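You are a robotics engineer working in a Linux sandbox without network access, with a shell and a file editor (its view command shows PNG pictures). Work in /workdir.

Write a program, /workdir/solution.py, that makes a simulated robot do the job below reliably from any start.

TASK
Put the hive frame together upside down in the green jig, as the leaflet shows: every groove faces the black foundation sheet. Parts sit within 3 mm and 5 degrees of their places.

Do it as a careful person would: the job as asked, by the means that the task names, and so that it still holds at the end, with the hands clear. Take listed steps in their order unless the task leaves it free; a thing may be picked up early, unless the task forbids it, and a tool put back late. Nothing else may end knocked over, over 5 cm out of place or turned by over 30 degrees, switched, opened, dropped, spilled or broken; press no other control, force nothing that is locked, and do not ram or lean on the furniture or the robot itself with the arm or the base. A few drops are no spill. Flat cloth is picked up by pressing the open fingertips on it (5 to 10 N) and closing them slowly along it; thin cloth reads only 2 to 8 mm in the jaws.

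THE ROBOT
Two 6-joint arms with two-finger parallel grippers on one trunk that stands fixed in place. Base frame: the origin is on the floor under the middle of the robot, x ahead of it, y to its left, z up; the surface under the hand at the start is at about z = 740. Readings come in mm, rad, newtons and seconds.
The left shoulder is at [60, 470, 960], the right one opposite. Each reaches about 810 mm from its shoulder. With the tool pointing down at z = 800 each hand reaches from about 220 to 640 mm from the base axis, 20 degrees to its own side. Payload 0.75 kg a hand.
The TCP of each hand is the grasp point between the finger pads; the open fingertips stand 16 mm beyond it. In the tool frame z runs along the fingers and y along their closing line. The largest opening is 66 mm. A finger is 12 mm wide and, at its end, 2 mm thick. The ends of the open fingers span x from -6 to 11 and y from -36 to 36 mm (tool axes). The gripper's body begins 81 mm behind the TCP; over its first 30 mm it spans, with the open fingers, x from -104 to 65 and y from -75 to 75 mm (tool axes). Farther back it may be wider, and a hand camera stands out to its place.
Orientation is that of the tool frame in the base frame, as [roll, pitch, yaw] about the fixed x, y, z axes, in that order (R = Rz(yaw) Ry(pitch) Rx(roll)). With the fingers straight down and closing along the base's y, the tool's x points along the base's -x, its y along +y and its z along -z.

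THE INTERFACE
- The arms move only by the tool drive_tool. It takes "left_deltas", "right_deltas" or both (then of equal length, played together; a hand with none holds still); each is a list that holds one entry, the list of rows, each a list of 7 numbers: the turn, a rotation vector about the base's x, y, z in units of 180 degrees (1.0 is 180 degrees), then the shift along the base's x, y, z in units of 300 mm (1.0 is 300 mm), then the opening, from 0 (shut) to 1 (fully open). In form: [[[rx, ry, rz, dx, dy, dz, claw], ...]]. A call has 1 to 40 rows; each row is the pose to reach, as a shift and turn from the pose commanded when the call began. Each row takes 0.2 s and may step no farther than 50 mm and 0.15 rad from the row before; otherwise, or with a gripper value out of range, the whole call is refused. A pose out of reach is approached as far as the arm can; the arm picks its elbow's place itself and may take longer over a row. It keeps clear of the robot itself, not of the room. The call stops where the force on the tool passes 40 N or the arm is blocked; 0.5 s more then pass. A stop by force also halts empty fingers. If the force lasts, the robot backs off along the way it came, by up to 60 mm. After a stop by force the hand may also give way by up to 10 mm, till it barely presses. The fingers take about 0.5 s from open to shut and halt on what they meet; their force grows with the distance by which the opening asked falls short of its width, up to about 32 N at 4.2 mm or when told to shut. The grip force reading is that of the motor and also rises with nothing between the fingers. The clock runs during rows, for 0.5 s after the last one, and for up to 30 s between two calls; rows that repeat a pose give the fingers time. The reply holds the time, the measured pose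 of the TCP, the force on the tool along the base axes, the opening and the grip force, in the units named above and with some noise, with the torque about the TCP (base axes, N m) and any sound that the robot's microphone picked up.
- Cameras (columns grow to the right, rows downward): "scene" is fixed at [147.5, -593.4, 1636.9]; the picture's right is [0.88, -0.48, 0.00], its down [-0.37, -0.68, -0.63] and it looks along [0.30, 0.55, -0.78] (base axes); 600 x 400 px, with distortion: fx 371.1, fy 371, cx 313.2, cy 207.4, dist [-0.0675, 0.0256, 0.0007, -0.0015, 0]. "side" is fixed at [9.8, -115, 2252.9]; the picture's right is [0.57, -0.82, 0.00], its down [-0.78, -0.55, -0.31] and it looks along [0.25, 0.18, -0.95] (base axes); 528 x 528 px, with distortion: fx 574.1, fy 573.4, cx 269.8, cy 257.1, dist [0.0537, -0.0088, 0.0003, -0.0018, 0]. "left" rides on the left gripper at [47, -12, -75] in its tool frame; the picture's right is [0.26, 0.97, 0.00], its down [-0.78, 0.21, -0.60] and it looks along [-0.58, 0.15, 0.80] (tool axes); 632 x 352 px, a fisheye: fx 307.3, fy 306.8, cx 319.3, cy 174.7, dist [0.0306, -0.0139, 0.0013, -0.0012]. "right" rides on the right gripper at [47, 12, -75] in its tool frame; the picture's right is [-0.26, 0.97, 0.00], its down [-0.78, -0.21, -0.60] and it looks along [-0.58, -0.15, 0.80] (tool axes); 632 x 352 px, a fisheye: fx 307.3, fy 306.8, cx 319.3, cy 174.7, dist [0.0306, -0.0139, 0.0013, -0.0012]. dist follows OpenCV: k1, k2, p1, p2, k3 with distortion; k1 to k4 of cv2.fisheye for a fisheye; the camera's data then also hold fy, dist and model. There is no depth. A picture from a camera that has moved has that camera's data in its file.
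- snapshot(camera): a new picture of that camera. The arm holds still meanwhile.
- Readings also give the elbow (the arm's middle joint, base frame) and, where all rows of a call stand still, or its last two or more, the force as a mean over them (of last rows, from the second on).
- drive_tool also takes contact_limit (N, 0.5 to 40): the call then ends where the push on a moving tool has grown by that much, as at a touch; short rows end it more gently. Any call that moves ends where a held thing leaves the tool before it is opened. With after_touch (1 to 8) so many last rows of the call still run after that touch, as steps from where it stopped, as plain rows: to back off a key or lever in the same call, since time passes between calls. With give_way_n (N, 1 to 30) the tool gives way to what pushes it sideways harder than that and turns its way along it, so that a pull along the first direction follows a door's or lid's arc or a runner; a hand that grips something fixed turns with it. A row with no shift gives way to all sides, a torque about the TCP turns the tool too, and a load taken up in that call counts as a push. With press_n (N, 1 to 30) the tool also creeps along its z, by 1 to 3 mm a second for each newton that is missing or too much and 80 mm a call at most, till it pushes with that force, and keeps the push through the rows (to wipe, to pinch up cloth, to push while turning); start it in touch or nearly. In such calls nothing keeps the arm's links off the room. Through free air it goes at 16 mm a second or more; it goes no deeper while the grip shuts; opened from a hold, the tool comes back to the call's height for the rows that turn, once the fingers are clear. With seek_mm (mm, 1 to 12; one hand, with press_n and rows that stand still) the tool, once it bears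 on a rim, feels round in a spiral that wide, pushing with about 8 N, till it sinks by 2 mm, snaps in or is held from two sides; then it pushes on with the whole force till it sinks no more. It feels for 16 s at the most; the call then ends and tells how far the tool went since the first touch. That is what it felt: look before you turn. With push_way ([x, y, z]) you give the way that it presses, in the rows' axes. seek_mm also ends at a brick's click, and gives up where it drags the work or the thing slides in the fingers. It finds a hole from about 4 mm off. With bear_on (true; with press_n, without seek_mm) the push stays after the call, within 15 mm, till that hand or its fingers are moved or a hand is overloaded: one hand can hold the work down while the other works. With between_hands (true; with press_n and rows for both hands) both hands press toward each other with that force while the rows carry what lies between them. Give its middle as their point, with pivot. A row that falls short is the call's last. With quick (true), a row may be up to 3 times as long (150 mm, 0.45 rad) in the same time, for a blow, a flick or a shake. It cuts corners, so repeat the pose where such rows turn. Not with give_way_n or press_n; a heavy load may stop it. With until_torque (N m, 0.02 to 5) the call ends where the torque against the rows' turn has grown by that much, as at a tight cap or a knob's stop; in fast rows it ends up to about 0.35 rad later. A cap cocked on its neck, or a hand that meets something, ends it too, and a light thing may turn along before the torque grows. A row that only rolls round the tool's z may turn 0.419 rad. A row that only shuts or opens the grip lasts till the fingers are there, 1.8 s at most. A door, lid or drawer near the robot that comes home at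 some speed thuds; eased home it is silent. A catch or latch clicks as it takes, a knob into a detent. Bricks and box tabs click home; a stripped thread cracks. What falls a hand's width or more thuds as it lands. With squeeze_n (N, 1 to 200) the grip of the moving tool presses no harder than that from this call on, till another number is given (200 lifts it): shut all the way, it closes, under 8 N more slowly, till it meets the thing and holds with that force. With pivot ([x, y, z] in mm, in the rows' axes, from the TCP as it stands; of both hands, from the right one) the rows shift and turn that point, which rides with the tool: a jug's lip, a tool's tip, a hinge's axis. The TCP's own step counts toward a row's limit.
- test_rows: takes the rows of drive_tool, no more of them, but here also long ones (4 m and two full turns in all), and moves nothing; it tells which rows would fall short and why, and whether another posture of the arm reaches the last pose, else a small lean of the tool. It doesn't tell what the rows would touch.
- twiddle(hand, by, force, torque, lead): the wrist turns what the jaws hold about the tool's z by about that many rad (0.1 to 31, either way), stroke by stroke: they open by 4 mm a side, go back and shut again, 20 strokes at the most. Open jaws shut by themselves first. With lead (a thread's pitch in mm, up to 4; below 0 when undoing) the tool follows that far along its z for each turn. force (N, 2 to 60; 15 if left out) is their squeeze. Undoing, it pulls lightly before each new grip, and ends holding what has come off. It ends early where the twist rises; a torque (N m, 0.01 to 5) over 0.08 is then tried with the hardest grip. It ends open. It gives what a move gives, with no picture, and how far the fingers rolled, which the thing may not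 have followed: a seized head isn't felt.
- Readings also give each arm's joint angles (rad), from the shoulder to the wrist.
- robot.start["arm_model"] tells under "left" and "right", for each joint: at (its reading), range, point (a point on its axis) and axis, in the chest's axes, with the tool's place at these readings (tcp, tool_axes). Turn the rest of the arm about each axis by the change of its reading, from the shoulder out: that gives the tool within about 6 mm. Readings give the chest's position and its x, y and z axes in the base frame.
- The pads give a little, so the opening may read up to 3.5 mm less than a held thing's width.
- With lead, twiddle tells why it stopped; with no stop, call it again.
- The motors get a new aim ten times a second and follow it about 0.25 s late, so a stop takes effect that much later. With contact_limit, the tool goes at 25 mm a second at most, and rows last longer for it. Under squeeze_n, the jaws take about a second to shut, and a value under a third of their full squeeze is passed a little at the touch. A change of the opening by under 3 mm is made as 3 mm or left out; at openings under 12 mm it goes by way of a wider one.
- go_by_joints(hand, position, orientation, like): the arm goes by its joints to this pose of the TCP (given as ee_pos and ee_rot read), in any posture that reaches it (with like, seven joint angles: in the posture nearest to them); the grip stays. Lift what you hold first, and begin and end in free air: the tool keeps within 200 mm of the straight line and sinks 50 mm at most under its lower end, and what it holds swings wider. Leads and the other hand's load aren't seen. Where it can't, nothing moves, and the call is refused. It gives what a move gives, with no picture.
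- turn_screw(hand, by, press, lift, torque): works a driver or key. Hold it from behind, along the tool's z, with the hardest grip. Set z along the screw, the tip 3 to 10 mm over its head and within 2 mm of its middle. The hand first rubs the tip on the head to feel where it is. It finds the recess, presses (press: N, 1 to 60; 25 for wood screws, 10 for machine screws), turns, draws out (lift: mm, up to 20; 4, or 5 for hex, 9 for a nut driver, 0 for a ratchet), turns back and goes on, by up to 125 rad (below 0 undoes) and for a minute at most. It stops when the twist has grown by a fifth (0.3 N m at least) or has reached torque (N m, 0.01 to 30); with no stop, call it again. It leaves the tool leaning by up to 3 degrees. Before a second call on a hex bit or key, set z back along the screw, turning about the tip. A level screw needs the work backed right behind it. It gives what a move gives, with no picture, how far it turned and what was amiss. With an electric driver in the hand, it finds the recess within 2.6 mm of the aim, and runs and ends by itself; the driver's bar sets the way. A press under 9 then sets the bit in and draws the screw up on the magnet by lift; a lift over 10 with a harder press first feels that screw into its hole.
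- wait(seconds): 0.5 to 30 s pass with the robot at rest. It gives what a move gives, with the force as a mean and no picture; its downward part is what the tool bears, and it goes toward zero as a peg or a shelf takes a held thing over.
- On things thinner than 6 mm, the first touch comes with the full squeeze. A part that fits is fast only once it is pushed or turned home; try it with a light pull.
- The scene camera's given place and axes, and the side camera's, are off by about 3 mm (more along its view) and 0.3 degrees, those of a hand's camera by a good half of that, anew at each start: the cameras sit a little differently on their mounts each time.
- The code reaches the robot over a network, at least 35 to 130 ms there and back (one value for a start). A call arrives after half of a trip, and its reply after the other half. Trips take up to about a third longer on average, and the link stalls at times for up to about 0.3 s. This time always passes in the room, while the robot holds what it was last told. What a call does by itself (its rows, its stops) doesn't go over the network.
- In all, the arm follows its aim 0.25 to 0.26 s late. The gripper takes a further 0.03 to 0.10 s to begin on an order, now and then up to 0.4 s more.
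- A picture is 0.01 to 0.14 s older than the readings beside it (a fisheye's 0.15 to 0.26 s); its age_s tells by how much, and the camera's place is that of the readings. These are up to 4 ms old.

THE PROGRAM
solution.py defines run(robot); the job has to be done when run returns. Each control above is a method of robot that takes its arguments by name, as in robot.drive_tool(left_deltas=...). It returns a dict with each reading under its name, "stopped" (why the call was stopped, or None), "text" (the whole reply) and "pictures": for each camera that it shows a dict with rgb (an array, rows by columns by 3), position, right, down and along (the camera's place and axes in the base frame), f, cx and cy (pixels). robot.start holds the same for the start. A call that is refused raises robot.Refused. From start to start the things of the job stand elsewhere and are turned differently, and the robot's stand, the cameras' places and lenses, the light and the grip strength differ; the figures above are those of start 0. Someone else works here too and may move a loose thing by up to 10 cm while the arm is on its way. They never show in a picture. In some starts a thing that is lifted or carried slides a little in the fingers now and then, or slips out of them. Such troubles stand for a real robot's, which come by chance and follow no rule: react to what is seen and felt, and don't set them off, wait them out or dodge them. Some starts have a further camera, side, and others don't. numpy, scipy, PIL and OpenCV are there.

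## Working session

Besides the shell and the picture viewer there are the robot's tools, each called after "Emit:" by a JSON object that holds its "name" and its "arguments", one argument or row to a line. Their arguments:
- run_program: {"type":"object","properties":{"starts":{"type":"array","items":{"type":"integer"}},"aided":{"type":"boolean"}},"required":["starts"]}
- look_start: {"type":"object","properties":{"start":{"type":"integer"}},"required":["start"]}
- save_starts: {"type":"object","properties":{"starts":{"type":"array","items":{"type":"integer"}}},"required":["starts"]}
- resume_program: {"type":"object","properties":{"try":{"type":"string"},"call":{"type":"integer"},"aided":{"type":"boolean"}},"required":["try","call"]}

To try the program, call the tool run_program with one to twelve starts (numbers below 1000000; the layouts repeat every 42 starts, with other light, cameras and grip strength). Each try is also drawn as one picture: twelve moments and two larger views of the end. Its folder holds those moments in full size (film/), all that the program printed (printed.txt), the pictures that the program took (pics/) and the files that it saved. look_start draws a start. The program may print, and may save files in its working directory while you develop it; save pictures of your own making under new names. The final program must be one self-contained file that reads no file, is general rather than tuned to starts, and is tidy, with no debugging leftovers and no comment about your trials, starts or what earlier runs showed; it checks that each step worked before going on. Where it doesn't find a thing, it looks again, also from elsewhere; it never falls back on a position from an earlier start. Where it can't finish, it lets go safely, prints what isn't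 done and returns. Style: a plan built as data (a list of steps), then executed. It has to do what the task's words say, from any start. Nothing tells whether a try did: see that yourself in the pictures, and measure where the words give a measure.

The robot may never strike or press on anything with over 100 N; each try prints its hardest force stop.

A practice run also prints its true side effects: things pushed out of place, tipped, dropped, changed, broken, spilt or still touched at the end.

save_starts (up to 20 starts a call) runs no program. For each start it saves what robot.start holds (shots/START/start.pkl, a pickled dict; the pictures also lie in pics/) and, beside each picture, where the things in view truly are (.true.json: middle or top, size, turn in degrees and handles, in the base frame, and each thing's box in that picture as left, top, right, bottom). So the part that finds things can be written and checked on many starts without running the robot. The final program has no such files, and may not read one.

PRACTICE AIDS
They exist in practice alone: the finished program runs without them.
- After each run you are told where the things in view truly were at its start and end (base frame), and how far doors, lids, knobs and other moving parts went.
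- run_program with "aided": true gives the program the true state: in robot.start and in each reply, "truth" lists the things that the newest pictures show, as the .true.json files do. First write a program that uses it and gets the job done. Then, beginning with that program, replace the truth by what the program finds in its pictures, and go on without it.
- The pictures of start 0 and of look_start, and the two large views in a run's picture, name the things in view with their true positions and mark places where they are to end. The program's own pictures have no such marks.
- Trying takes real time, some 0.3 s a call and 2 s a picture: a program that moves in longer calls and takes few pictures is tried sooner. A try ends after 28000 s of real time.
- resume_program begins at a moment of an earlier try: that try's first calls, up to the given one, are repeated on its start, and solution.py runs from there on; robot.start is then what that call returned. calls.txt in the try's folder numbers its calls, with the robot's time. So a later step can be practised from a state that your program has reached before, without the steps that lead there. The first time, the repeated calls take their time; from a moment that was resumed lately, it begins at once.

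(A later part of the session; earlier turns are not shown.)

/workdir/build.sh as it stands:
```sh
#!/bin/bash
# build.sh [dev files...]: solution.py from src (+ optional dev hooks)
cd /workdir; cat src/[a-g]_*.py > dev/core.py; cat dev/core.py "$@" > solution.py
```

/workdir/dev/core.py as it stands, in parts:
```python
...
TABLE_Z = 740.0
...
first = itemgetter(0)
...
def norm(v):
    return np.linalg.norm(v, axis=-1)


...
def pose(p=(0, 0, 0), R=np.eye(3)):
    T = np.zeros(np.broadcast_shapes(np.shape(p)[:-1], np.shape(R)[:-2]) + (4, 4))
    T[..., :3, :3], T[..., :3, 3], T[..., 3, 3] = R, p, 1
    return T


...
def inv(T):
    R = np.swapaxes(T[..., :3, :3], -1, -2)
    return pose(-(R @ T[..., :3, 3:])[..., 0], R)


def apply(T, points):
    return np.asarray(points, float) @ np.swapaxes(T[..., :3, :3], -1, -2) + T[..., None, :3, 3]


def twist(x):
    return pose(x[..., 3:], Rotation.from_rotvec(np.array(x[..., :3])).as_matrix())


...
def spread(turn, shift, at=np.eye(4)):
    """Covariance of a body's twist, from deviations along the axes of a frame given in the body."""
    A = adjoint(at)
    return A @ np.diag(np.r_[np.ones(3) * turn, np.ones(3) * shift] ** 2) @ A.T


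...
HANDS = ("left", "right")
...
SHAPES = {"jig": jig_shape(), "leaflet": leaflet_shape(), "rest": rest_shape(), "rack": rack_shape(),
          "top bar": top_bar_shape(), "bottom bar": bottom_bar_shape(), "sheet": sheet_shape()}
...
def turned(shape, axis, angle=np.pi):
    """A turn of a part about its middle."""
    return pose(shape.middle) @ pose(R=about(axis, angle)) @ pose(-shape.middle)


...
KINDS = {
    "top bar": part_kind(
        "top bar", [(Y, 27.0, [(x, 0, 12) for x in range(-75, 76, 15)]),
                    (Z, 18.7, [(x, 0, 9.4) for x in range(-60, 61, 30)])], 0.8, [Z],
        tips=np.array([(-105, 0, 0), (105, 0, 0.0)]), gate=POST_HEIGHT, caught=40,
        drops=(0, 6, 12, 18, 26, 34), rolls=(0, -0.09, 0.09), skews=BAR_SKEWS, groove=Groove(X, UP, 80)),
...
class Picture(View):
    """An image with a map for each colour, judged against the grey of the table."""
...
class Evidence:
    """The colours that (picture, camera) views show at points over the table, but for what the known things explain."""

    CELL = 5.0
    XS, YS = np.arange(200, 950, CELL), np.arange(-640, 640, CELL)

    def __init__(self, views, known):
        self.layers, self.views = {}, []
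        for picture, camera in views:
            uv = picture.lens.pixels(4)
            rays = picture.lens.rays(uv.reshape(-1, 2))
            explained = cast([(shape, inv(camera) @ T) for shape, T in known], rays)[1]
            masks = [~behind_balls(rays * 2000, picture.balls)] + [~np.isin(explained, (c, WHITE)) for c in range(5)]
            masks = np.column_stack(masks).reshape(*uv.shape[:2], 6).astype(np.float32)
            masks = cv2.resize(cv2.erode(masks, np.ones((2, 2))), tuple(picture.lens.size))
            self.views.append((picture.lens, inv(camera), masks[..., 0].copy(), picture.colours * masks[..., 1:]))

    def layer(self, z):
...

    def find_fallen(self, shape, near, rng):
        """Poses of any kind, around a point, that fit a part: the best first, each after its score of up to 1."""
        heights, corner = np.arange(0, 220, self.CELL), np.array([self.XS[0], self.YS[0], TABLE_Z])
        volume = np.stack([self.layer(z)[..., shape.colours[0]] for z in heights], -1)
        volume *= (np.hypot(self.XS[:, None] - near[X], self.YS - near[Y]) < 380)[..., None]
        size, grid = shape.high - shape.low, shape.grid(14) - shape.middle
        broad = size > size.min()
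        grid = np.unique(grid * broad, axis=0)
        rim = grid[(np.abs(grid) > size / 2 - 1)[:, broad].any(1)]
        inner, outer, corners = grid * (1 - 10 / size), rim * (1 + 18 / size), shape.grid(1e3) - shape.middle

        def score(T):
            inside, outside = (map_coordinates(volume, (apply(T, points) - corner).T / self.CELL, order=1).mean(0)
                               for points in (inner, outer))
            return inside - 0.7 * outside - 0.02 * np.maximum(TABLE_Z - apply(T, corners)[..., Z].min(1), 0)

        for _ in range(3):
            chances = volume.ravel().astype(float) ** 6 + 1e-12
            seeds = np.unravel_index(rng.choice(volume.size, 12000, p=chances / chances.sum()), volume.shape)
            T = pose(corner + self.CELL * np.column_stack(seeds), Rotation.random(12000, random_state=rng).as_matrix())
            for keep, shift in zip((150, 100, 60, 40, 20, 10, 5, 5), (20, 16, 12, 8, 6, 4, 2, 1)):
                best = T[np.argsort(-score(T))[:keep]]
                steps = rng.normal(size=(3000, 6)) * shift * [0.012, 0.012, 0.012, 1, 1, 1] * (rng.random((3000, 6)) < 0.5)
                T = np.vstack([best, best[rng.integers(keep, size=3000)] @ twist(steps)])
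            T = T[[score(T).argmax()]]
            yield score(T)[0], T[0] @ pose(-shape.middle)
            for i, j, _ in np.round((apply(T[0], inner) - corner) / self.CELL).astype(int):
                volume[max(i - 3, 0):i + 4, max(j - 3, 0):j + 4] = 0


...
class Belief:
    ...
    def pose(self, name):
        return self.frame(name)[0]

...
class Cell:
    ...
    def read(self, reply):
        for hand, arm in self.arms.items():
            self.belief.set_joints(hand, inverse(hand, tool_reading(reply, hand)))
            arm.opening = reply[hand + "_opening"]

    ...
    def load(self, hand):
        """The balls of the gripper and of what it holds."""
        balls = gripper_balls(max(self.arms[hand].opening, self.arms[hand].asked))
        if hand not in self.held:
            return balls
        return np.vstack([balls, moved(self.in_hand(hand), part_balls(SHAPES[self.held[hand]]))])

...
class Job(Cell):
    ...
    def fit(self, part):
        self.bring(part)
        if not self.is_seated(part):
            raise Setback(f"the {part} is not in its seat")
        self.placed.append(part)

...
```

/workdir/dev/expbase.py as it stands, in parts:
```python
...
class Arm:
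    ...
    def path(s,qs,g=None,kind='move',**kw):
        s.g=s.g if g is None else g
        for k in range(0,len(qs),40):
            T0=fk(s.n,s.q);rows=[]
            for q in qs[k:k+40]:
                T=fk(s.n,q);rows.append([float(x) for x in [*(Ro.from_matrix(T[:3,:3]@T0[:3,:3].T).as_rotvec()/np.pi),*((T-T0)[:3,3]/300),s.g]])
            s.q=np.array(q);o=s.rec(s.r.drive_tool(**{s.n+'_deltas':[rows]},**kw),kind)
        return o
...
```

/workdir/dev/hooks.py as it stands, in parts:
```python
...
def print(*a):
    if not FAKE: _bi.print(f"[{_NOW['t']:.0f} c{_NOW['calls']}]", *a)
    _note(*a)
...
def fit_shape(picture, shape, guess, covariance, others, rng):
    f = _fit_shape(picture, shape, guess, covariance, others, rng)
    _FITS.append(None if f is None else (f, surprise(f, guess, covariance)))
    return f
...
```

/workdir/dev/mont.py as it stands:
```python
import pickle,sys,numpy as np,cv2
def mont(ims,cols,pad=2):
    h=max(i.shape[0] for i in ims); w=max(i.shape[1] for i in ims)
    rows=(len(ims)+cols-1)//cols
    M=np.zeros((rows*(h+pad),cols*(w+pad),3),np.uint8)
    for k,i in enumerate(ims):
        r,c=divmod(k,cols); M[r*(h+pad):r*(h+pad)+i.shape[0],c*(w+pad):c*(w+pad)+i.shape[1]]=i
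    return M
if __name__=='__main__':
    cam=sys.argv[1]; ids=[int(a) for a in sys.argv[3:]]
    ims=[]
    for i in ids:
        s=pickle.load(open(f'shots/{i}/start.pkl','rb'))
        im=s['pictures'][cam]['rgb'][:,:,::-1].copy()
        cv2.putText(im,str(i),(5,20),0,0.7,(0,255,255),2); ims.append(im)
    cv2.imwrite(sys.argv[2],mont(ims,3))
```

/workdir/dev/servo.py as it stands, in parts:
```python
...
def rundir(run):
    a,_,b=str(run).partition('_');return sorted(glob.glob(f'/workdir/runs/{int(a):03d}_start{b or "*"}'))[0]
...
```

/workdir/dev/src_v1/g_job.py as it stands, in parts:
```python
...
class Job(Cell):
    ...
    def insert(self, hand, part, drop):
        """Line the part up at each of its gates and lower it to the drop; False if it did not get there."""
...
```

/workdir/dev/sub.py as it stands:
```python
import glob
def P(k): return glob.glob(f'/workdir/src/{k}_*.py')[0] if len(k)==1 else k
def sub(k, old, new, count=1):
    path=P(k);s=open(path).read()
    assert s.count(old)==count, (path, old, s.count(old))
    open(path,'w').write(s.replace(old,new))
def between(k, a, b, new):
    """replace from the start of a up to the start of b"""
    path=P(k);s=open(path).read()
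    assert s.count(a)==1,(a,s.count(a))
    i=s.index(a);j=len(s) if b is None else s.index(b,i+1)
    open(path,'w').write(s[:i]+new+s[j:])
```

View /workdir/view/a.png

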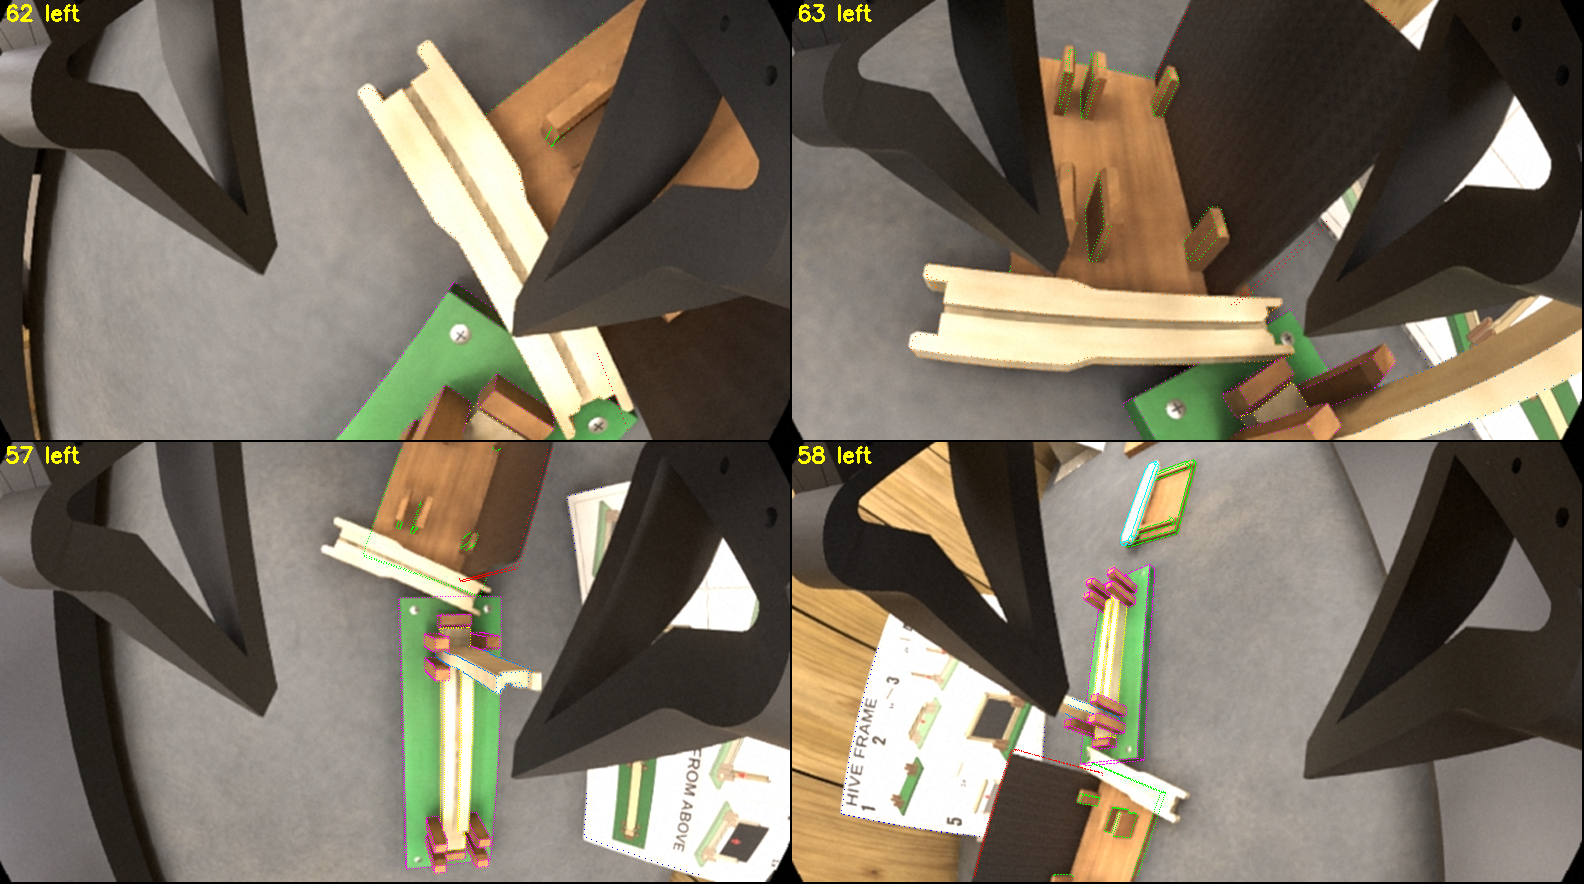

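View /workdir/view/b.png

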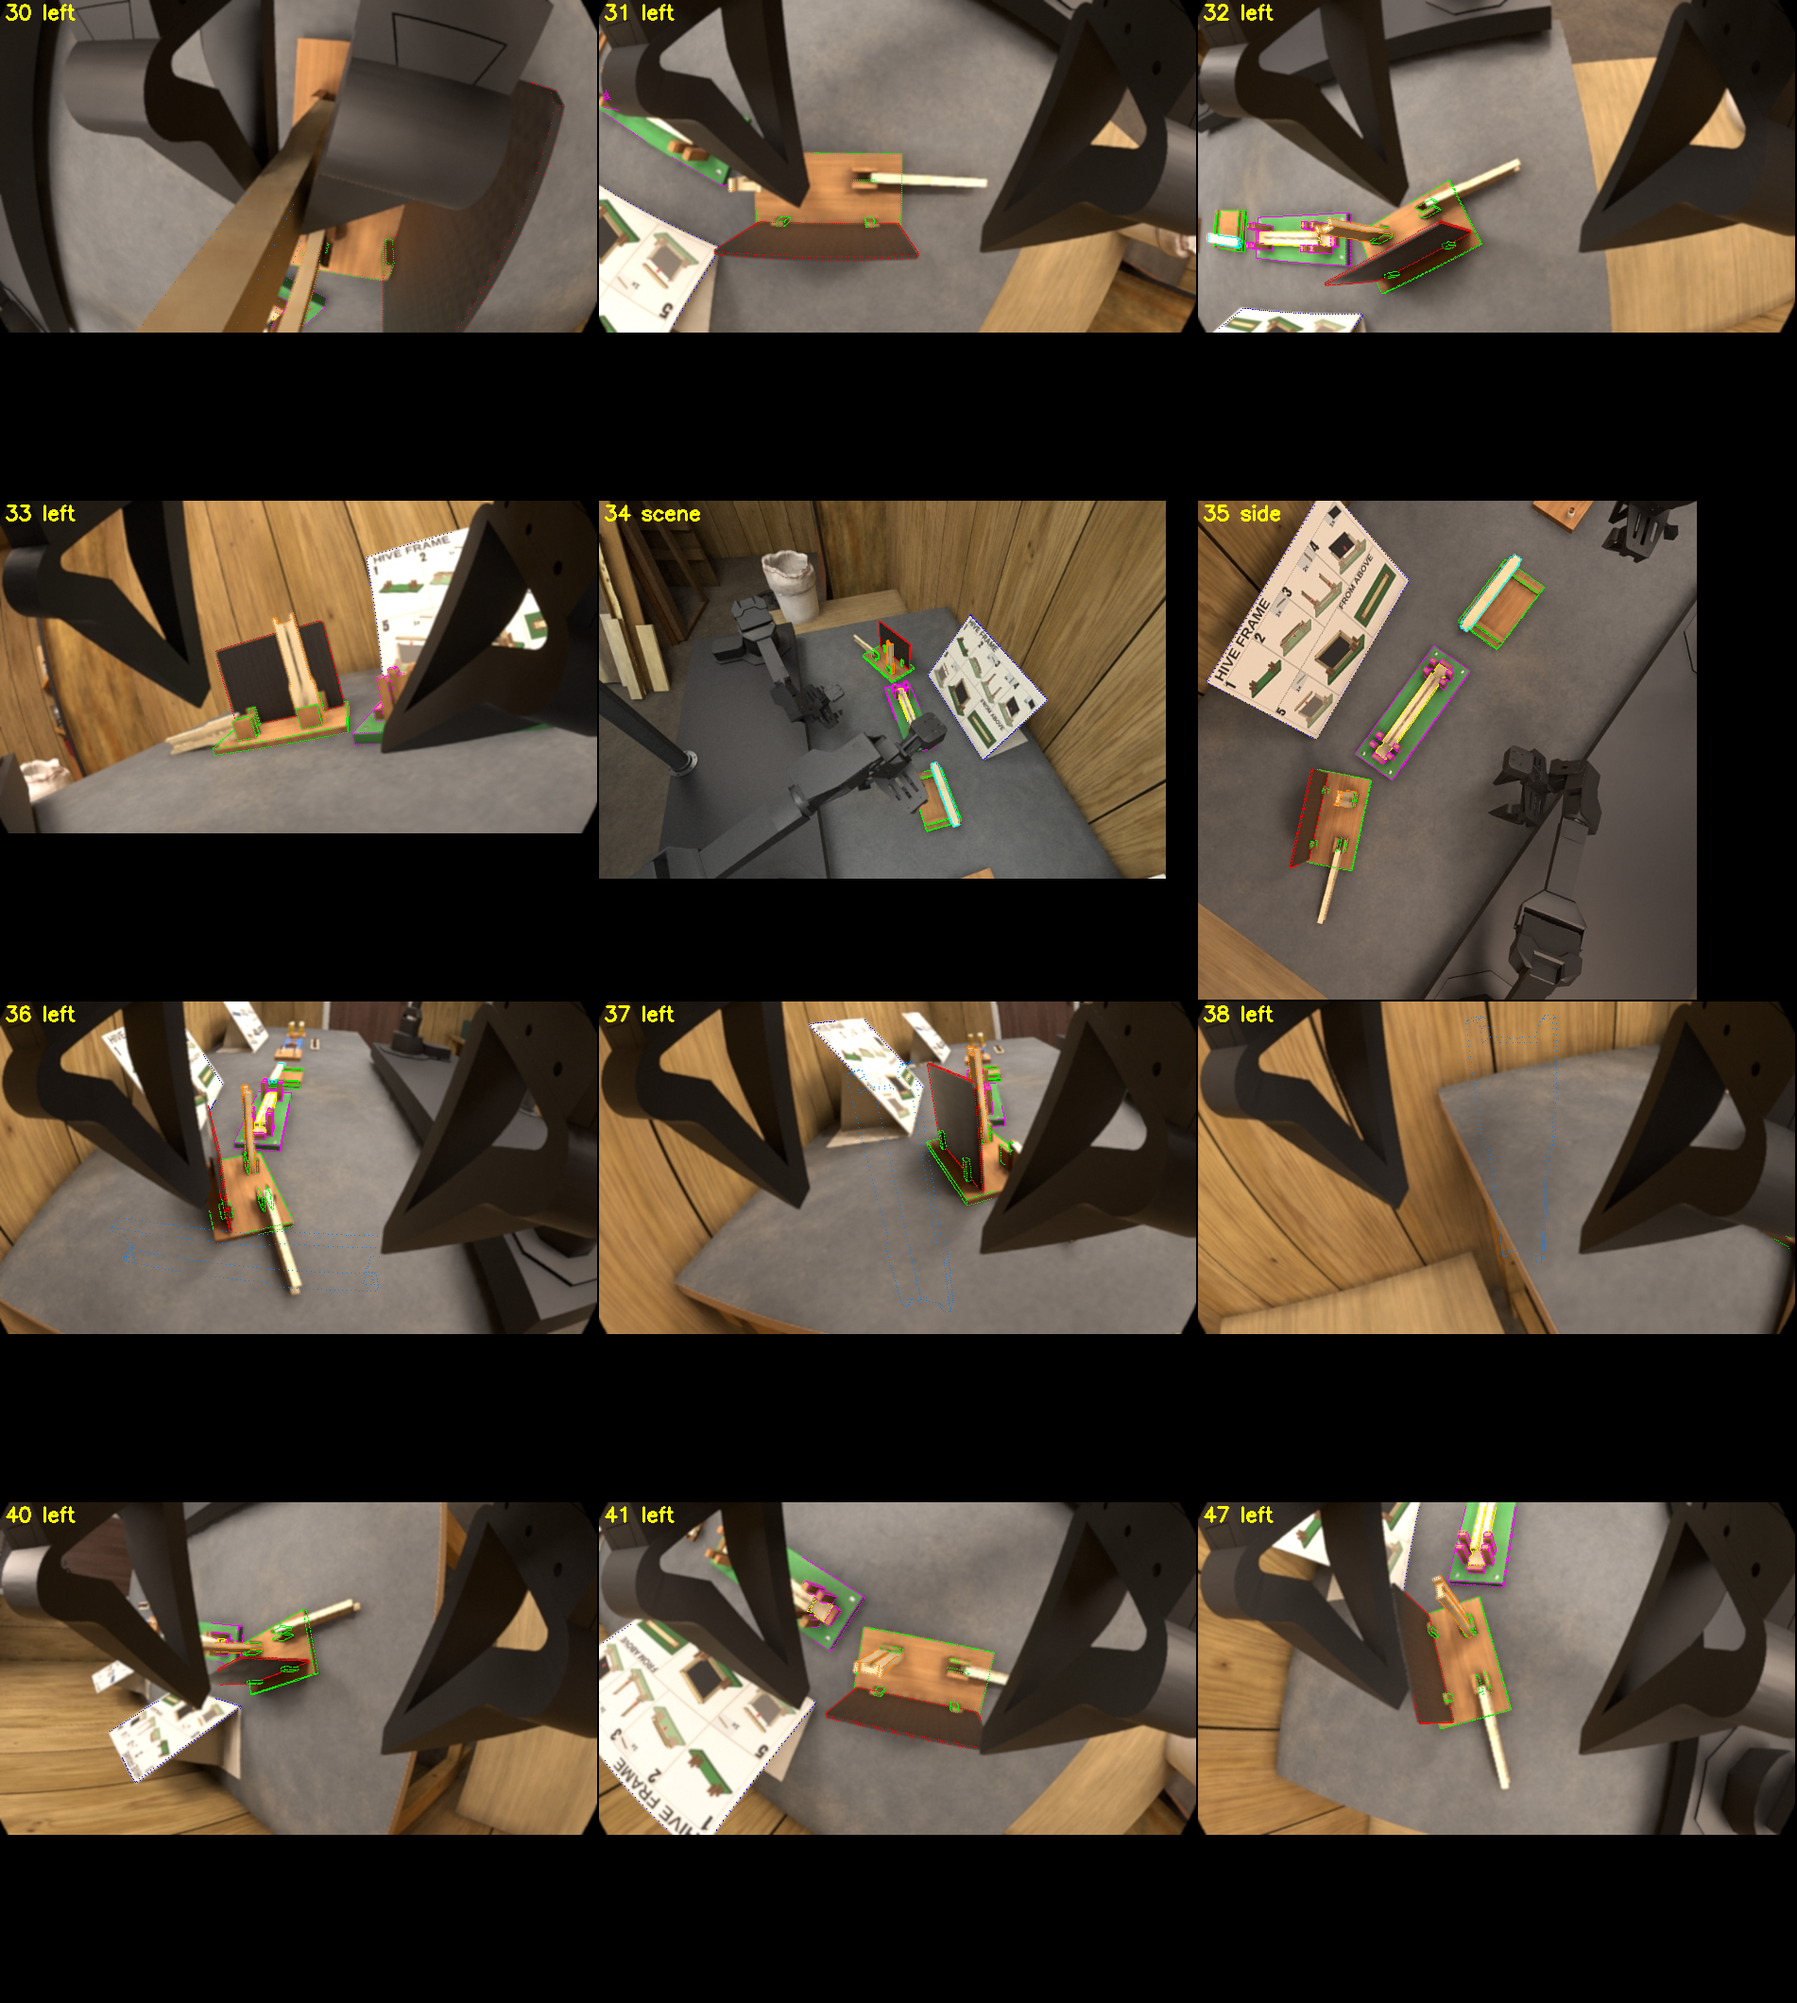

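View /workdir/view/c.png

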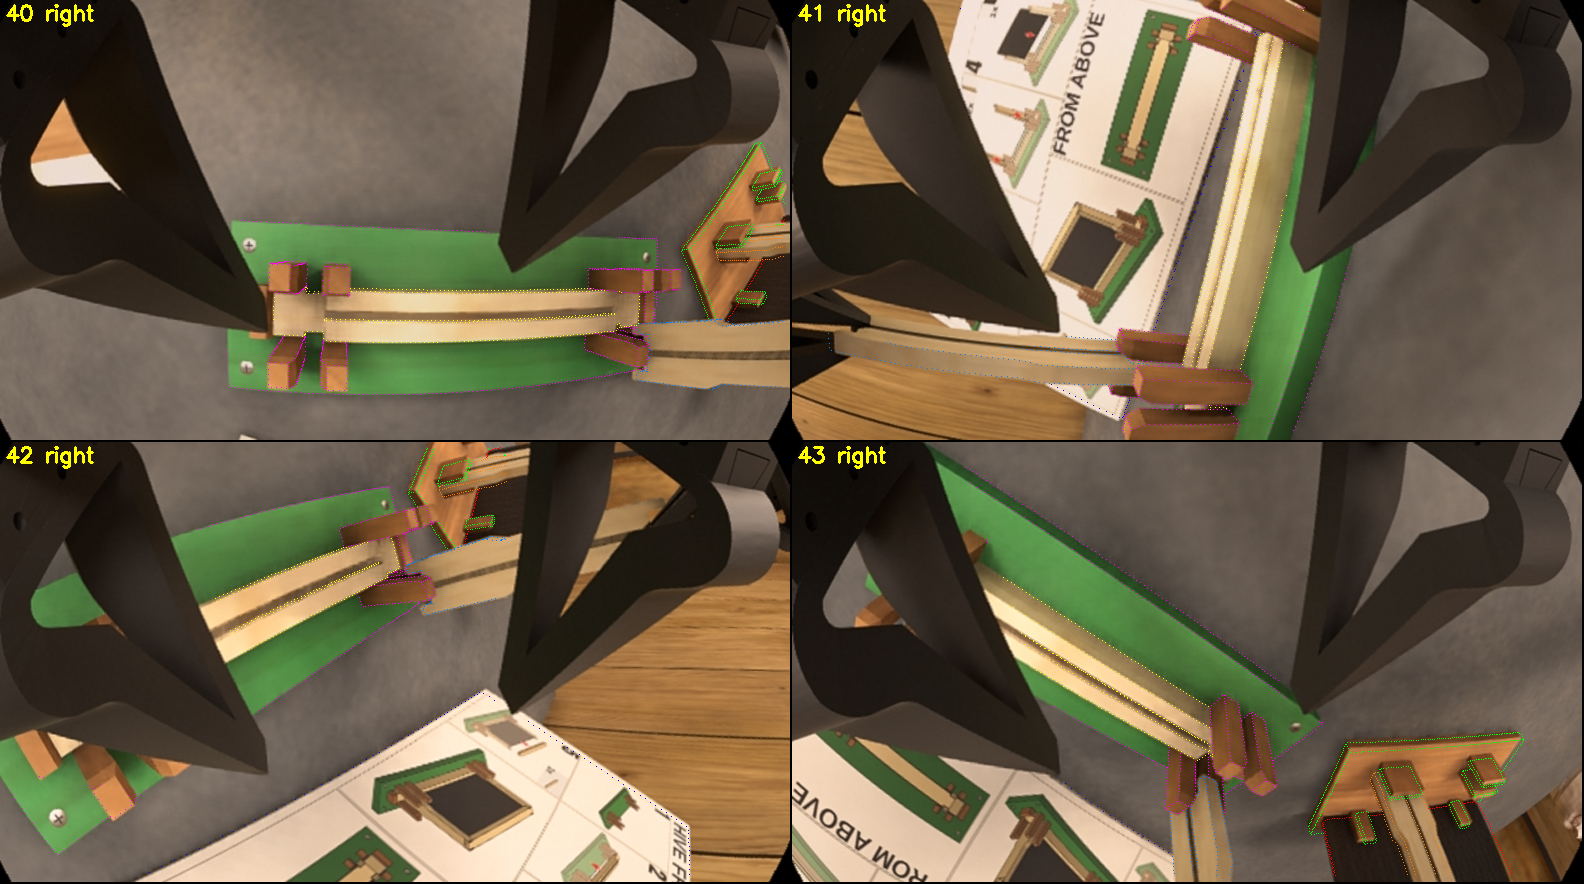

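```bash
cd /workdir; cat dev/ff.py; sed -n 1,12p dev/servo.py; python - <<'E'
import pickle
M=pickle.load(open('/workdir/runs/021_start15/mov.pkl','rb'))
t=[m for m in M if 'truth' in m]
print(len(t)); print(t[35]['call']); 
for x in t[35]['truth']: print(x)
E
```

```text
import sys,time;sys.path.insert(0,'/workdir/dev')
from ov import *
run=sys.argv[1];part=sys.argv[2];ids=list(map(int,sys.argv[3:]))
L=load(run)
views=[(Picture(L[i]['data'],L[i]['eye'],L[i]['balls'],L[i]['grey']),L[i]['eye']) for i in ids]
e=L[ids[-1]];known=[(SHAPES[n],e['eye']@e['before'][n][0]) for n in e['known'] if n!=part]
close=[v for v,i in zip(views,ids) if L[i]['cam'] in HANDS]
rng=np.random.default_rng(0);t=time.time()
ims=[]
for score,T in Evidence(views,known).find_fallen(SHAPES[part],np.array([450,-250,740.]),rng):
    m=[SHAPES[part].middle]
    print('%.2f'%score,apply(T,m)[0].round(),T[:3,:3].round(2).T.tolist(),time.time()-t)
    U=settle_turn(close,SHAPES[part],T,known,rng)
    print('   ',apply(U,m)[0].round(),U[:3,:3].round(2).T.tolist(),time.time()-t)
    if not ims:
        for i in ids[:3]:
            ims.append(draw(L[i],1.5,{part:inv(L[i]['eye'])@U}))
cv2.imwrite('view/ff.png',mont(ims,2))
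import sys,pickle,glob;sys.path.insert(0,'/workdir/dev')
from core import *
np.set_printoptions(precision=1,suppress=True,linewidth=220)
def rundir(run):
    a,_,b=str(run).partition('_');return sorted(glob.glob(f'/workdir/runs/{int(a):03d}_start{b or "*"}'))[0]
def moves(run):
    M=pickle.load(open(rundir(run)+'/mov.pkl','rb'));cmd={};out=[]
    for m in M:
        if m['name']=='go_by_joints':
            a=m['args'];h=a['hand'];cmd[h]=pose(a['position'],Rotation.from_euler('xyz',a['orientation']).as_matrix());Ts=cmd[h][None]
        elif m['name']=='drive_tool':
            h='left' if 'left_deltas' in m['args'] else 'right';r=np.array(m['args'][h+'_deltas'][0])
87
106
{'name': 'frame top bar', 'centre': [541.0, 30.0, 764.0], 'size': [241.0, 27.0, 19.0], 'yaw': -90.0, 'tilt': 0, 'foot_top_z': [755.0, 774.0]}
{'name': 'frame end bar', 'centre': [464.0, 434.0, 763.0], 'size': [35.0, 10.0, 159.0], 'yaw': 114.0, 'tilt': 97, 'foot_top_z': [737.0, 790.0]}
{'name': 'frame end bar', 'centre': [536.0, 263.0, 829.0], 'size': [35.0, 10.0, 159.0], 'yaw': -66.0, 'tilt': 0, 'foot_top_z': [750.0, 909.0]}
{'name': 'foundation sheet', 'centre': [575.0, 336.0, 820.0], 'size': [191.0, 3.0, 141.0], 'yaw': -66.0, 'tilt': 0, 'foot_top_z': [750.0, 891.0]}
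{'name': 'frame bottom bar', 'centre': [551.0, -289.0, 765.0], 'size': [206.0, 25.0, 10.0], 'yaw': -92.0, 'tilt': 0, 'foot_top_z': [760.0, 770.0]}
{'name': 'frame parts rack', 'centre': [543.0, 321.0, 761.0], 'size': [200.0, 120.0, 42.0], 'yaw': -66.0, 'tilt': 0, 'foot_top_z': [740.0, 782.0]}
{'name': 'bar rest', 'centre': [521.0, -288.0, 750.0], 'size': [180.0, 110.0, 20.0], 'yaw': -92.0, 'tilt': 0, 'foot_top_z': [740.0, 760.0]}
{'name': 'queen cell cup', 'centre': [510.0, -545.0, 769.0], 'size': [17.0, 17.0, 33.0], 'yaw': -90.0, 'tilt': 0, 'foot_top_z': [753.0, 786.0]}
```

```bash
cd /workdir; cat > /tmp/e1.py <<'E'
import sys;sys.path.insert(0,'/workdir/dev')
from sub import *
sub('c','''    CELL = 5.0
    XS, YS = np.arange(200, 950, CELL), np.arange(-640, 640, CELL)

    def __init__(self, views, known):
        self.layers, self.views = {}, []
''','''    CELL = 5.0

    def __init__(self, views, known, centre=(575, 0), reach=(375, 640)):
        self.xs, self.ys = (np.arange(c - r, c + r, self.CELL) for c, r in zip(centre, reach))
        self.layers, self.views = {}, []
''')
s=open(P('c')).read().replace('self.XS','self.xs').replace('self.YS','self.ys');open(P('c'),'w').write(s)
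between('c','    def find_fallen(',None,'''    def find_fallen(self, shape, rng):
        """Poses of any kind that fit a part by its colour, the best first. Low ones near the middle are preferred."""
        heights, corner = np.arange(0, 220, self.CELL), np.array([self.xs[0], self.ys[0], TABLE_Z])
        volume = np.stack([self.layer(z)[..., shape.colours[0]] for z in heights], -1)
        centre = np.array([self.xs.mean(), self.ys.mean()])
        size, grid = shape.high - shape.low, shape.grid(14) - shape.middle
        inner = np.unique(grid * (size > size.min()), axis=0) * (1 - 10 / size)
        sides = size < size.max() if np.median(size) < 100 else size > size.min()
        outer = np.vstack([(inner + np.eye(3)[axis] * (side * (size[axis] / 2 + 9) - inner))[::len(inner) // 12]
                           for axis in np.flatnonzero(sides) for side in (1, -1)])

        def score(T):
            inside, outside = (map_coordinates(volume, (apply(T, points) - corner).T / self.CELL, order=1).mean(0)
                               for points in (inner, outer))
            aloft = apply(T, shape.grid(1e3) - shape.middle)[..., Z].min(1) - TABLE_Z
            return inside - 0.8 * outside - np.maximum(0.003 * aloft, -0.02 * aloft) - 0.0004 * norm(T[:, :2, 3] - centre)

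        for _ in range(4):
            chances = volume.ravel().astype(float) ** 4 + 1e-12
            seeds = np.unravel_index(rng.choice(volume.size, 30000, p=chances / chances.sum()), volume.shape)
            T = pose(corner + self.CELL * np.column_stack(seeds), Rotation.random(30000, random_state=rng).as_matrix())
            for keep, shift in zip((300, 150, 60, 40, 20, 10, 5, 5), (20, 16, 12, 8, 6, 4, 2, 1)):
                best = T[np.argsort(-score(T))[:keep]]
                steps = rng.normal(size=(4000, 6)) * shift * [0.012, 0.012, 0.012, 1, 1, 1] * (rng.random((4000, 6)) < 0.5)
                T = np.vstack([best, best[rng.integers(keep, size=4000)] @ twist(steps)])
            T = T[score(T).argmax()]
            yield T @ pose(-shape.middle)
            for i, j, _ in np.round((apply(T, inner) - corner) / self.CELL).astype(int):
                volume[max(i - 3, 0):i + 4, max(j - 3, 0):j + 4] = 0


def ways_round(shape, T):
    """The poses that a search by colour can't tell from T, each with the covariance of a fit near it."""
    length, width, thickness = np.argsort(shape.low - shape.high)
    if (shape.high - shape.low)[width] > 100:
        return [(T, spread(0.06, 5, pose(shape.middle)))]
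    covariance = spread(np.where(np.arange(3) == length, 0.22, 0.04), 5, pose(shape.middle))
    return [(T @ turned(shape, length, roll) @ turned(shape, thickness, end_over_end), covariance)
            for roll in np.arange(8) * np.pi / 4 for end_over_end in (0, np.pi)]


def best_way_round(views, shape, T, known, rng):
    """The way round, near the pose T, in which a part best fits the views' edges, after its merit of up to 1."""
    options = [(0.0, T)]
    for guess, covariance in ways_round(shape, T):
        fits = [(camera, fit_shape(picture, shape, inv(camera) @ guess, covariance,
                                   [(other, inv(camera) @ U) for other, U in known], rng)) for picture, camera in views]
        fits = [(fit.seen * fit.matched * fit.filled, fit.seen, camera @ fit.pose) for camera, fit in fits if fit]
        if fits:
            options.append((sum(fit[0] for fit in fits) / (sum(fit[1] for fit in fits) + 30), max(fits, key=first)[2]))
    return max(options, key=first)
''')
E
python /tmp/e1.py; ./build.sh dev/hooks.py
cat > dev/redis.py <<'E'
"""redis.py run... : offline search for lost parts in the logged rediscover episodes"""
import sys,time;sys.path.insert(0,'/workdir/dev')
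from ov import *
TN={'top bar':'frame top bar','bottom bar':'frame bottom bar','sheet':'foundation sheet','end bar A':'frame end bar','end bar B':'frame end bar'}
def episodes(run):
    L=load(run);M=[m for m in pickle.load(open(rundir(run)+'/mov.pkl','rb')) if 'truth' in m];seen=set()
    for i,e in enumerate(L):
        if e['cam']=='scene' and i>16 and len(e['known'])>=8:
            lost=[n for n in KINDS if n not in e['known']]
            if not lost: continue
            part=lost[0];ids=[j for j in range(i-3,i+2) if j<len(L) and L[j]['known']==e['known']]
            tr=[t for m in M if L[ids[0]]['call']<=m['call']<=L[ids[-1]]['call'] for t in m['truth'] if t['name']==TN[part]]
            oth=[e['eye']@e['before'][n][0]@np.r_[SHAPES[n].middle,1] for n in e['known'] if TN.get(n)==TN[part]]
            tr=[t for t in tr if all(norm(np.array(t['centre'])-o[:3])>45 for o in oth)]
            yield L,part,ids,(tr[0] if tr else None)
for run in sys.argv[1:]:
    count={}
    for L,part,ids,tr in episodes(run):
        count[part]=count.get(part,0)+1
        if count[part]>2 or tr is None: continue
        views=[(Picture(L[i]['data'],L[i]['eye'],L[i]['balls'],L[i]['grey']),L[i]['eye']) for i in ids]
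        e=L[ids[-1]];known=[(SHAPES[n],e['eye']@e['before'][n][0]) for n in e['known']]
        close=[v for v,i in zip(views,ids) if L[i]['cam'] in HANDS]
        rng=np.random.default_rng(0);t=time.time();c=np.array(tr['centre']);m=[SHAPES[part].middle]
        out=f"{run} {part} {ids} true {c} yaw {tr['yaw']} tilt {tr['tilt']}\n"
        for T in Evidence(views,known,c[:2]+[30,-50],(300,300)).find_fallen(SHAPES[part],rng):
            merit,U=best_way_round(close,SHAPES[part],T,known,rng)
            out+=f"    off {norm(apply(T,m)[0]-c):5.0f} -> {norm(apply(U,m)[0]-c):5.0f} merit {merit:.2f} at {apply(U,m)[0].round()} x {U[:3,0].round(1)} z {U[:3,2].round(1)} {time.time()-t:.0f}s\n"
        print(out,end='',flush=True)
E
nproc; export OMP_NUM_THREADS=1; for r in 21_14 21_15 21_17 21_21 21_22 21_24 21_25 21_26 21_27 21_42; do echo $r; done | xargs -P 4 -n1 python dev/redis.py
```

```text
2
21_17 sheet [72, 73, 74, 75, 76] true [541. 234. 820.] yaw -151.0 tilt 2
    off     3 ->     4 merit 0.86 at [539. 231. 819.] x [ 0.9  0.5 -0. ] z [ 0. -0.  1.] 6s
    off    41 ->    39 merit 0.52 at [551. 197. 815.] x [-0.8 -0.6 -0. ] z [ 0.  0. -1.] 10s
    off    26 ->     5 merit 0.76 at [537. 234. 824.] x [-0.9 -0.5  0. ] z [ 0. -0.  1.] 14s
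    off   173 ->   173 merit 0.17 at [586.  68. 805.] x [-0.6  0.8 -0. ] z [-0. -0. -1.] 18s
21_14 end bar B [47, 48, 49, 50, 51] true [413. 165. 750.] yaw -50.0 tilt 94
    off     2 ->     1 merit 0.84 at [412. 165. 750.] x [ 0.7 -0.7 -0.1] z [-0.8 -0.7 -0. ] 10s
    off   267 ->   267 merit 0.00 at [492. -82. 816.] x [-0.1 -1.  -0.2] z [ 0.5  0.2 -0.9] 12s
    off   111 ->   113 merit 0.00 at [487. 109. 814.] x [-0.1  0.9  0.3] z [-0.5 -0.3  0.8] 18s
    off    98 ->    98 merit 0.08 at [433. 231. 821.] x [0.9 0.3 0.3] z [-0.3 -0.2  0.9] 26s
21_15 end bar A [31, 32, 33, 34, 35] true [464. 434. 763.] yaw 114.0 tilt 97
    off   264 ->   251 merit 0.18 at [583. 655. 754.] x [-0.1 -1.  -0.2] z [-1.   0.1  0. ] 8s
    off    11 ->     7 merit 0.76 at [464. 441. 763.] x [ 0.1 -0.  -1. ] z [-0.4  0.9 -0. ] 17s
    off   241 ->   240 merit 0.45 at [589. 639. 753.] x [0.  0.3 0.9] z [ 1. -0. -0.] 23s
    off   245 ->   247 merit 0.44 at [470. 674. 821.] x [-0.4 -0.9 -0. ] z [-0.  0. -1.] 29s
21_21 end bar B [63, 64, 65, 66, 67] true [408. 219. 829.] yaw -68.0 tilt 0
    off   259 ->   263 merit 0.26 at [219. 386. 754.] x [ 0.5 -0.  -0.8] z [ 0.  1. -0.] 9s
    off   208 ->   208 merit 0.04 at [273. 356. 749.] x [ 0.3 -0.   1. ] z [-0. -1. -0.] 16s
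    off   169 ->   169 merit 0.03 at [312. 338. 758.] x [ 1.  -0.  -0.3] z [-0. -1. -0.] 22s
    off   123 ->   119 merit 0.21 at [344. 295. 763.] x [ 0.4 -0.   0.9] z [0.  1.  0.1] 30s
21_17 sheet [81, 82, 83, 84, 85] true [578. 251. 820.] yaw -151.0 tilt 2
    off     6 ->     6 merit 0.74 at [579. 254. 815.] x [0.9 0.5 0.1] z [ 0.   0.1 -1. ] 6s
    off   429 ->   429 merit 0.00 at [894. -39. 848.] x [-0.  -0.2 -1. ] z [ 0.1  1.  -0.2] 10s
    off    57 ->    54 merit 0.11 at [590. 212. 855.] x [0.4 0.2 0.9] z [ 0.5  0.7 -0.4] 15s
    off    81 ->    81 merit 0.04 at [560. 326. 795.] x [-0.9 -0.4 -0. ] z [-0.3  0.6 -0.8] 19s
21_14 bottom bar [89, 90, 91, 92, 93] true [ 567. -262.  765.] yaw -105.0 tilt 0
    off    12 ->    11 merit 0.84 at [ 571. -262.  755.] x [ 0.3  1.  -0. ] z [-0.1  0.   1. ] 11s
    off   347 ->   347 merit 0.04 at [ 889. -367.  841.] x [ 0.  -0.4 -0.9] z [ 0.5 -0.8  0.4] 14s
    off   281 ->   279 merit 0.19 at [ 553. -532.  835.] x [-0.4  0.4  0.8] z [ 0.1  0.9 -0.4] 19s
    off   334 ->   334 merit 0.00 at [ 890. -286.  846.] x [-0. -0. -1.] z [-1.   0.3 -0. ] 20s
21_15 end bar A [39, 40, 41, 42, 43] true [464. 434. 763.] yaw 114.0 tilt 97
    off   252 ->   241 merit 0.23 at [550. 659. 765.] x [0. 0. 1.] z [-1.   0.1  0. ] 7s
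    off     9 ->     6 merit 0.76 at [462. 439. 764.] x [0.1 0.1 1. ] z [ 0.3 -0.9  0.1] 15s
    off   219 ->   215 merit 0.38 at [534. 637. 753.] x [ 0.   0.2 -1. ] z [-1. -0. -0.] 19s
    off   301 ->   301 merit 0.00 at [202. 576. 803.] x [-0.3  0.6  0.7] z [-0.   0.8 -0.6] 21s
21_21 end bar B [71, 72, 73, 74, 75] true [408. 220. 829.] yaw -67.0 tilt 0
    off     7 ->     5 merit 0.76 at [408. 218. 824.] x [ 0.4 -0.9  0. ] z [0. 0. 1.] 11s
    off    48 ->    47 merit 0.40 at [416. 174. 819.] x [-0.4  0.9  0. ] z [ 0. -0.  1.] 19s
    off   108 ->   108 merit 0.07 at [496. 173. 788.] x [ 0.5 -0.2  0.9] z [ 0.3 -0.9 -0.4] 25s
    off    94 ->    93 merit 0.37 at [425. 129. 820.] x [ 0.4 -0.9 -0. ] z [-0.  0. -1.] 32s
21_22 top bar [17, 18, 19, 20, 21] true [ 432. -315.  769.] yaw -69.0 tilt 0
    off    16 ->    10 merit 0.87 at [ 433. -317.  759.] x [-0.4  0.9  0. ] z [-0. -0. -1.] 11s
    off   305 ->   305 merit 0.00 at [ 521. -596.  848.] x [-0.4  0.6  0.7] z [-0.3 -0.8  0.5] 17s
    off   361 ->   361 merit 0.00 at [ 623. -602.  877.] x [ 0.5 -0.6 -0.7] z [-0.1 -0.8  0.6] 19s
    off   314 ->   314 merit 0.00 at [ 460. -617.  852.] x [ 0.4 -0.6 -0.7] z [-0.1 -0.8  0.6] 22s
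21_24 end bar A [34, 35, 36, 37, 38] true [438. 644. 745.] yaw -40.0 tilt 90
    off   249 ->   249 merit 0.28 at [503. 884. 761.] x [ 0.  -0.6  0.8] z [-1.  0.  0.] 10s
    off     7 ->     7 merit 0.82 at [431. 646. 747.] x [-0.8  0.7  0. ] z [-0.7 -0.8  0. ] 17s
    off   252 ->   251 merit 0.40 at [333. 872. 753.] x [-0.  -0.3 -0.9] z [ 1. -0.  0.] 25s
    off   211 ->   211 merit 0.15 at [385. 834. 821.] x [-0.9 -0.4  0. ] z [-0.  0. -1.] 34s
21_25 top bar [14, 15, 16, 17, 18] true [ 416. -266.  769.] yaw -72.0 tilt 0
    off    13 ->    14 merit 0.77 at [ 424. -261.  758.] x [-0.3  1.   0. ] z [-0.1 -0.1  1. ] 13s
    off   346 ->   347 merit 0.12 at [ 505. -590.  852.] x [-0.4  0.2  0.9] z [0.5 0.8 0.1] 17s
    off   299 ->   297 merit 0.11 at [ 527. -528.  851.] x [ 0.5  0.1 -0.9] z [-0.8 -0.2 -0.5] 24s
    off    57 ->    56 merit 0.31 at [ 400. -283.  820.] x [ 0.1 -0.8  0.5] z [-0.3  0.5  0.8] 36s
21_22 end bar B [72, 73, 74, 75, 76] true [446. 312. 830.] yaw -96.0 tilt 0
    off     6 ->     7 merit 0.72 at [448. 310. 824.] x [-0.1 -1.   0. ] z [-0.  0.  1.] 12s
    off   301 ->   301 merit 0.00 at [270. 556. 806.] x [ 0.1 -0.1 -1. ] z [ 1.  -0.   0.1] 14s
    off    77 ->    79 merit 0.23 at [430. 323. 754.] x [ 0.5 -0.   0.9] z [-0.1 -1.   0. ] 24s
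    off    26 ->    11 merit 0.58 at [450. 321. 828.] x [-0.4 -0.9  0.1] z [0.  0.1 1. ] 35s
21_25 sheet [74, 75, 76, 77, 78] true [563. 345. 820.] yaw -69.0 tilt 2
    off    26 ->    22 merit 0.70 at [584. 349. 815.] x [ 0.5 -0.9 -0. ] z [-0.  0. -1.] 7s
    off    46 ->    45 merit 0.40 at [555. 309. 845.] x [-0.1 -0.3  0.9] z [ 0.6 -0.8 -0.2] 11s
    off    67 ->    64 merit 0.16 at [593. 400. 806.] x [ 0.4 -0.9 -0. ] z [-0.  0. -1.] 15s
    off   105 ->   106 merit 0.27 at [534. 257. 870.] x [ 0.1  0.3 -1. ] z [ 0.5 -0.8 -0.2] 20s
21_26 top bar [15, 16, 17, 18, 19] true [ 539. -129.  762.] yaw -8.0 tilt 24
    off    10 ->     9 merit 0.86 at [ 545. -126.  755.] x [-1.   0.1  0. ] z [-0.  -0.5  0.9] 13s
    off   139 ->   133 merit 0.12 at [ 462. -169.  863.] x [-0.1 -0.2  1. ] z [0.9 0.3 0.2] 24s
    off   104 ->   104 merit 0.23 at [ 535. -158.  862.] x [-0.3 -0.2  0.9] z [0.2 1.  0.2] 37s
    off   479 ->   483 merit 0.44 at [ 857. -477.  865.] x [ 0. -0.  1.] z [ 0.3  0.9 -0. ] 44s
21_24 end bar A [42, 43, 44, 45, 46] true [438. 644. 745.] yaw -40.0 tilt 90
    off     7 ->     7 merit 0.81 at [432. 645. 747.] x [ 0.8 -0.6 -0. ] z [-0.6 -0.8  0. ] 10s
    off   244 ->   242 merit 0.26 at [485. 881. 758.] x [-0.  -0.5  0.9] z [-1.  0. -0.] 17s
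    off   107 ->   104 merit 0.55 at [481. 738. 751.] x [ 0.  -0.5  0.9] z [-1. -0.  0.] 26s
    off   145 ->   142 merit 0.33 at [492. 775. 754.] x [ 0.  -0.9  0.5] z [-1. -0. -0.] 36s
21_25 sheet [88, 89, 90, 91, 92] true [563. 345. 820.] yaw -69.0 tilt 2
    off    27 ->    27 merit 0.00 at [582. 363. 814.] x [ 0.4 -0.9 -0. ] z [ 0.1  0.1 -1. ] 3s
    off    37 ->    34 merit 0.02 at [555. 328. 848.] x [ 0.   0.2 -1. ] z [-0.5  0.8  0.2] 7s
    off    62 ->    62 merit 0.00 at [613. 380. 811.] x [ 0.4 -0.9  0. ] z [ 0. -0. -1.] 11s
    off    84 ->    84 merit 0.00 at [534. 277. 858.] x [ 0.4 -0.5 -0.8] z [-0.3  0.7 -0.6] 15s
21_26 end bar A [43, 44, 45, 46, 47] true [415. 102. 745.] yaw 170.0 tilt 90
    off     5 ->     2 merit 0.88 at [416. 102. 744.] x [-1.   0.2 -0. ] z [-0.2 -1.  -0. ] 13s
    off   344 ->   344 merit 0.00 at [ 471. -229.  819.] x [-0.1 -1.  -0. ] z [ 0.2  0.  -1. ] 14s
    off   233 ->   232 merit 0.02 at [554. -68. 821.] x [-0.2  1.   0.2] z [-0.3 -0.2  0.9] 17s
    off   299 ->   299 merit 0.00 at [ 465. -182.  822.] x [ 0.  -1.  -0.1] z [ 0.2  0.1 -1. ] 19s
21_22 end bar B [80, 81, 82, 83, 84] true [250. -18. 757.] yaw -26.0 tilt 92
    off     2 ->     4 merit 0.72 at [253. -16. 759.] x [ 0.1  0.2 -1. ] z [-0.9  0.4 -0. ] 11s
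    off    60 ->    55 merit 0.33 at [291. -41. 785.] x [-0.3 -0.   1. ] z [ 0.8 -0.5  0.3] 23s
    off   273 ->   275 merit 0.10 at [ 498. -121.  814.] x [-0.2 -0.9  0.3] z [ 0.5 -0.4 -0.8] 33s
    off   318 ->   319 merit 0.07 at [ 550. -104.  821.] x [ 0.3 -1.   0.1] z [ 0.4 -0.  -0.9] 38s
21_26 bottom bar [105, 106, 107, 108, 109] true [ 650. -150.  745.] yaw -122.0 tilt 0
    off     3 ->     3 merit 0.89 at [ 652. -149.  744.] x [-0.5 -0.8  0. ] z [-0.2  0.1  1. ] 8s
    off   316 ->   311 merit 0.39 at [ 960. -163.  745.] x [-0.  1.  0.] z [ 0.9  0.  -0.4] 12s
    off   389 ->   385 merit 0.67 at [ 949. -393.  741.] x [ 0. -1. -0.] z [ 0.6 -0.   0.8] 15s
    off   289 ->   283 merit 0.16 at [ 931. -168.  763.] x [ 0.  -1.  -0.2] z [-0.9 -0.1  0.4] 18s
21_27 top bar [15, 16, 17, 18, 19] true [374. -38. 757.] yaw 179.0 tilt 4
    off     5 ->     2 merit 0.87 at [376. -39. 756.] x [-1.   0.  -0.1] z [-0.1 -0.   1. ] 12s
    off   181 ->   180 merit 0.26 at [ 267. -143.  857.] x [ 0.1 -0.7  0.7] z [-0.   0.7  0.7] 19s
    off   144 ->   144 merit 0.29 at [ 306. -131.  844.] x [-0.1  0.7 -0.8] z [-0.   0.7  0.7] 26s
    off   130 ->   129 merit 0.19 at [ 340. -128.  843.] x [-0.   0.7 -0.7] z [-0.   0.7  0.7] 31s
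21_42 top bar [15, 16, 17, 18, 19] true [541. -48. 772.] yaw -90.0 tilt 4
    off    19 ->     9 merit 0.85 at [544. -49. 763.] x [ 0. -1.  0.] z [-0.  0.  1.] 9s
    off    58 ->    54 merit 0.40 at [542. -16. 816.] x [ 0.  -0.9  0.5] z [ 1.  -0.  -0.1] 18s
    off   132 ->   130 merit 0.25 at [ 505. -136.  861.] x [ 0.2 -0.1 -1. ] z [ 0.9 -0.5  0.2] 24s
    off   116 ->   115 merit 0.29 at [494. -97. 865.] x [ 0.  0. -1.] z [ 1.  -0.3 -0. ] 30s
21_22 bottom bar [140, 141, 142, 143, 144] true [337. -77. 745.] yaw -102.0 tilt 180
    off     4 ->     3 merit 0.81 at [339. -76. 748.] x [-0.2 -1.   0. ] z [-0.5  0.1  0.9] 8s
    off   287 ->   285 merit 0.56 at [ 485. -320.  742.] x [-0.3  1.   0. ] z [-0.7 -0.2  0.7] 13s
    off   251 ->   250 merit 0.37 at [ 388. -322.  753.] x [ 0.3 -1.  -0. ] z [ 1.   0.3 -0. ] 18s
    off   299 ->   298 merit 0.12 at [ 408. -355.  824.] x [-0.2  0.6  0.8] z [ 0.2  0.8 -0.6] 24s
21_42 end bar B [57, 58, 59, 60, 61] true [497. 158. 758.] yaw -115.0 tilt 86
    off     8 ->     5 merit 0.82 at [501. 158. 756.] x [-0.4 -0.9 -0.1] z [ 0.9 -0.4 -0. ] 6s
    off    83 ->    88 merit 0.17 at [516.  98. 820.] x [0.7 0.7 0. ] z [ 0. -0. -1.] 10s
    off   107 ->   103 merit 0.11 at [514.  78. 822.] x [ 0.6 -0.8  0. ] z [ 0.1  0.1 -1. ] 14s
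    off   125 ->   122 merit 0.57 at [514. 278. 745.] x [ 0.8 -0.3 -0.5] z [-0.4 -0.9  0. ] 18s
```

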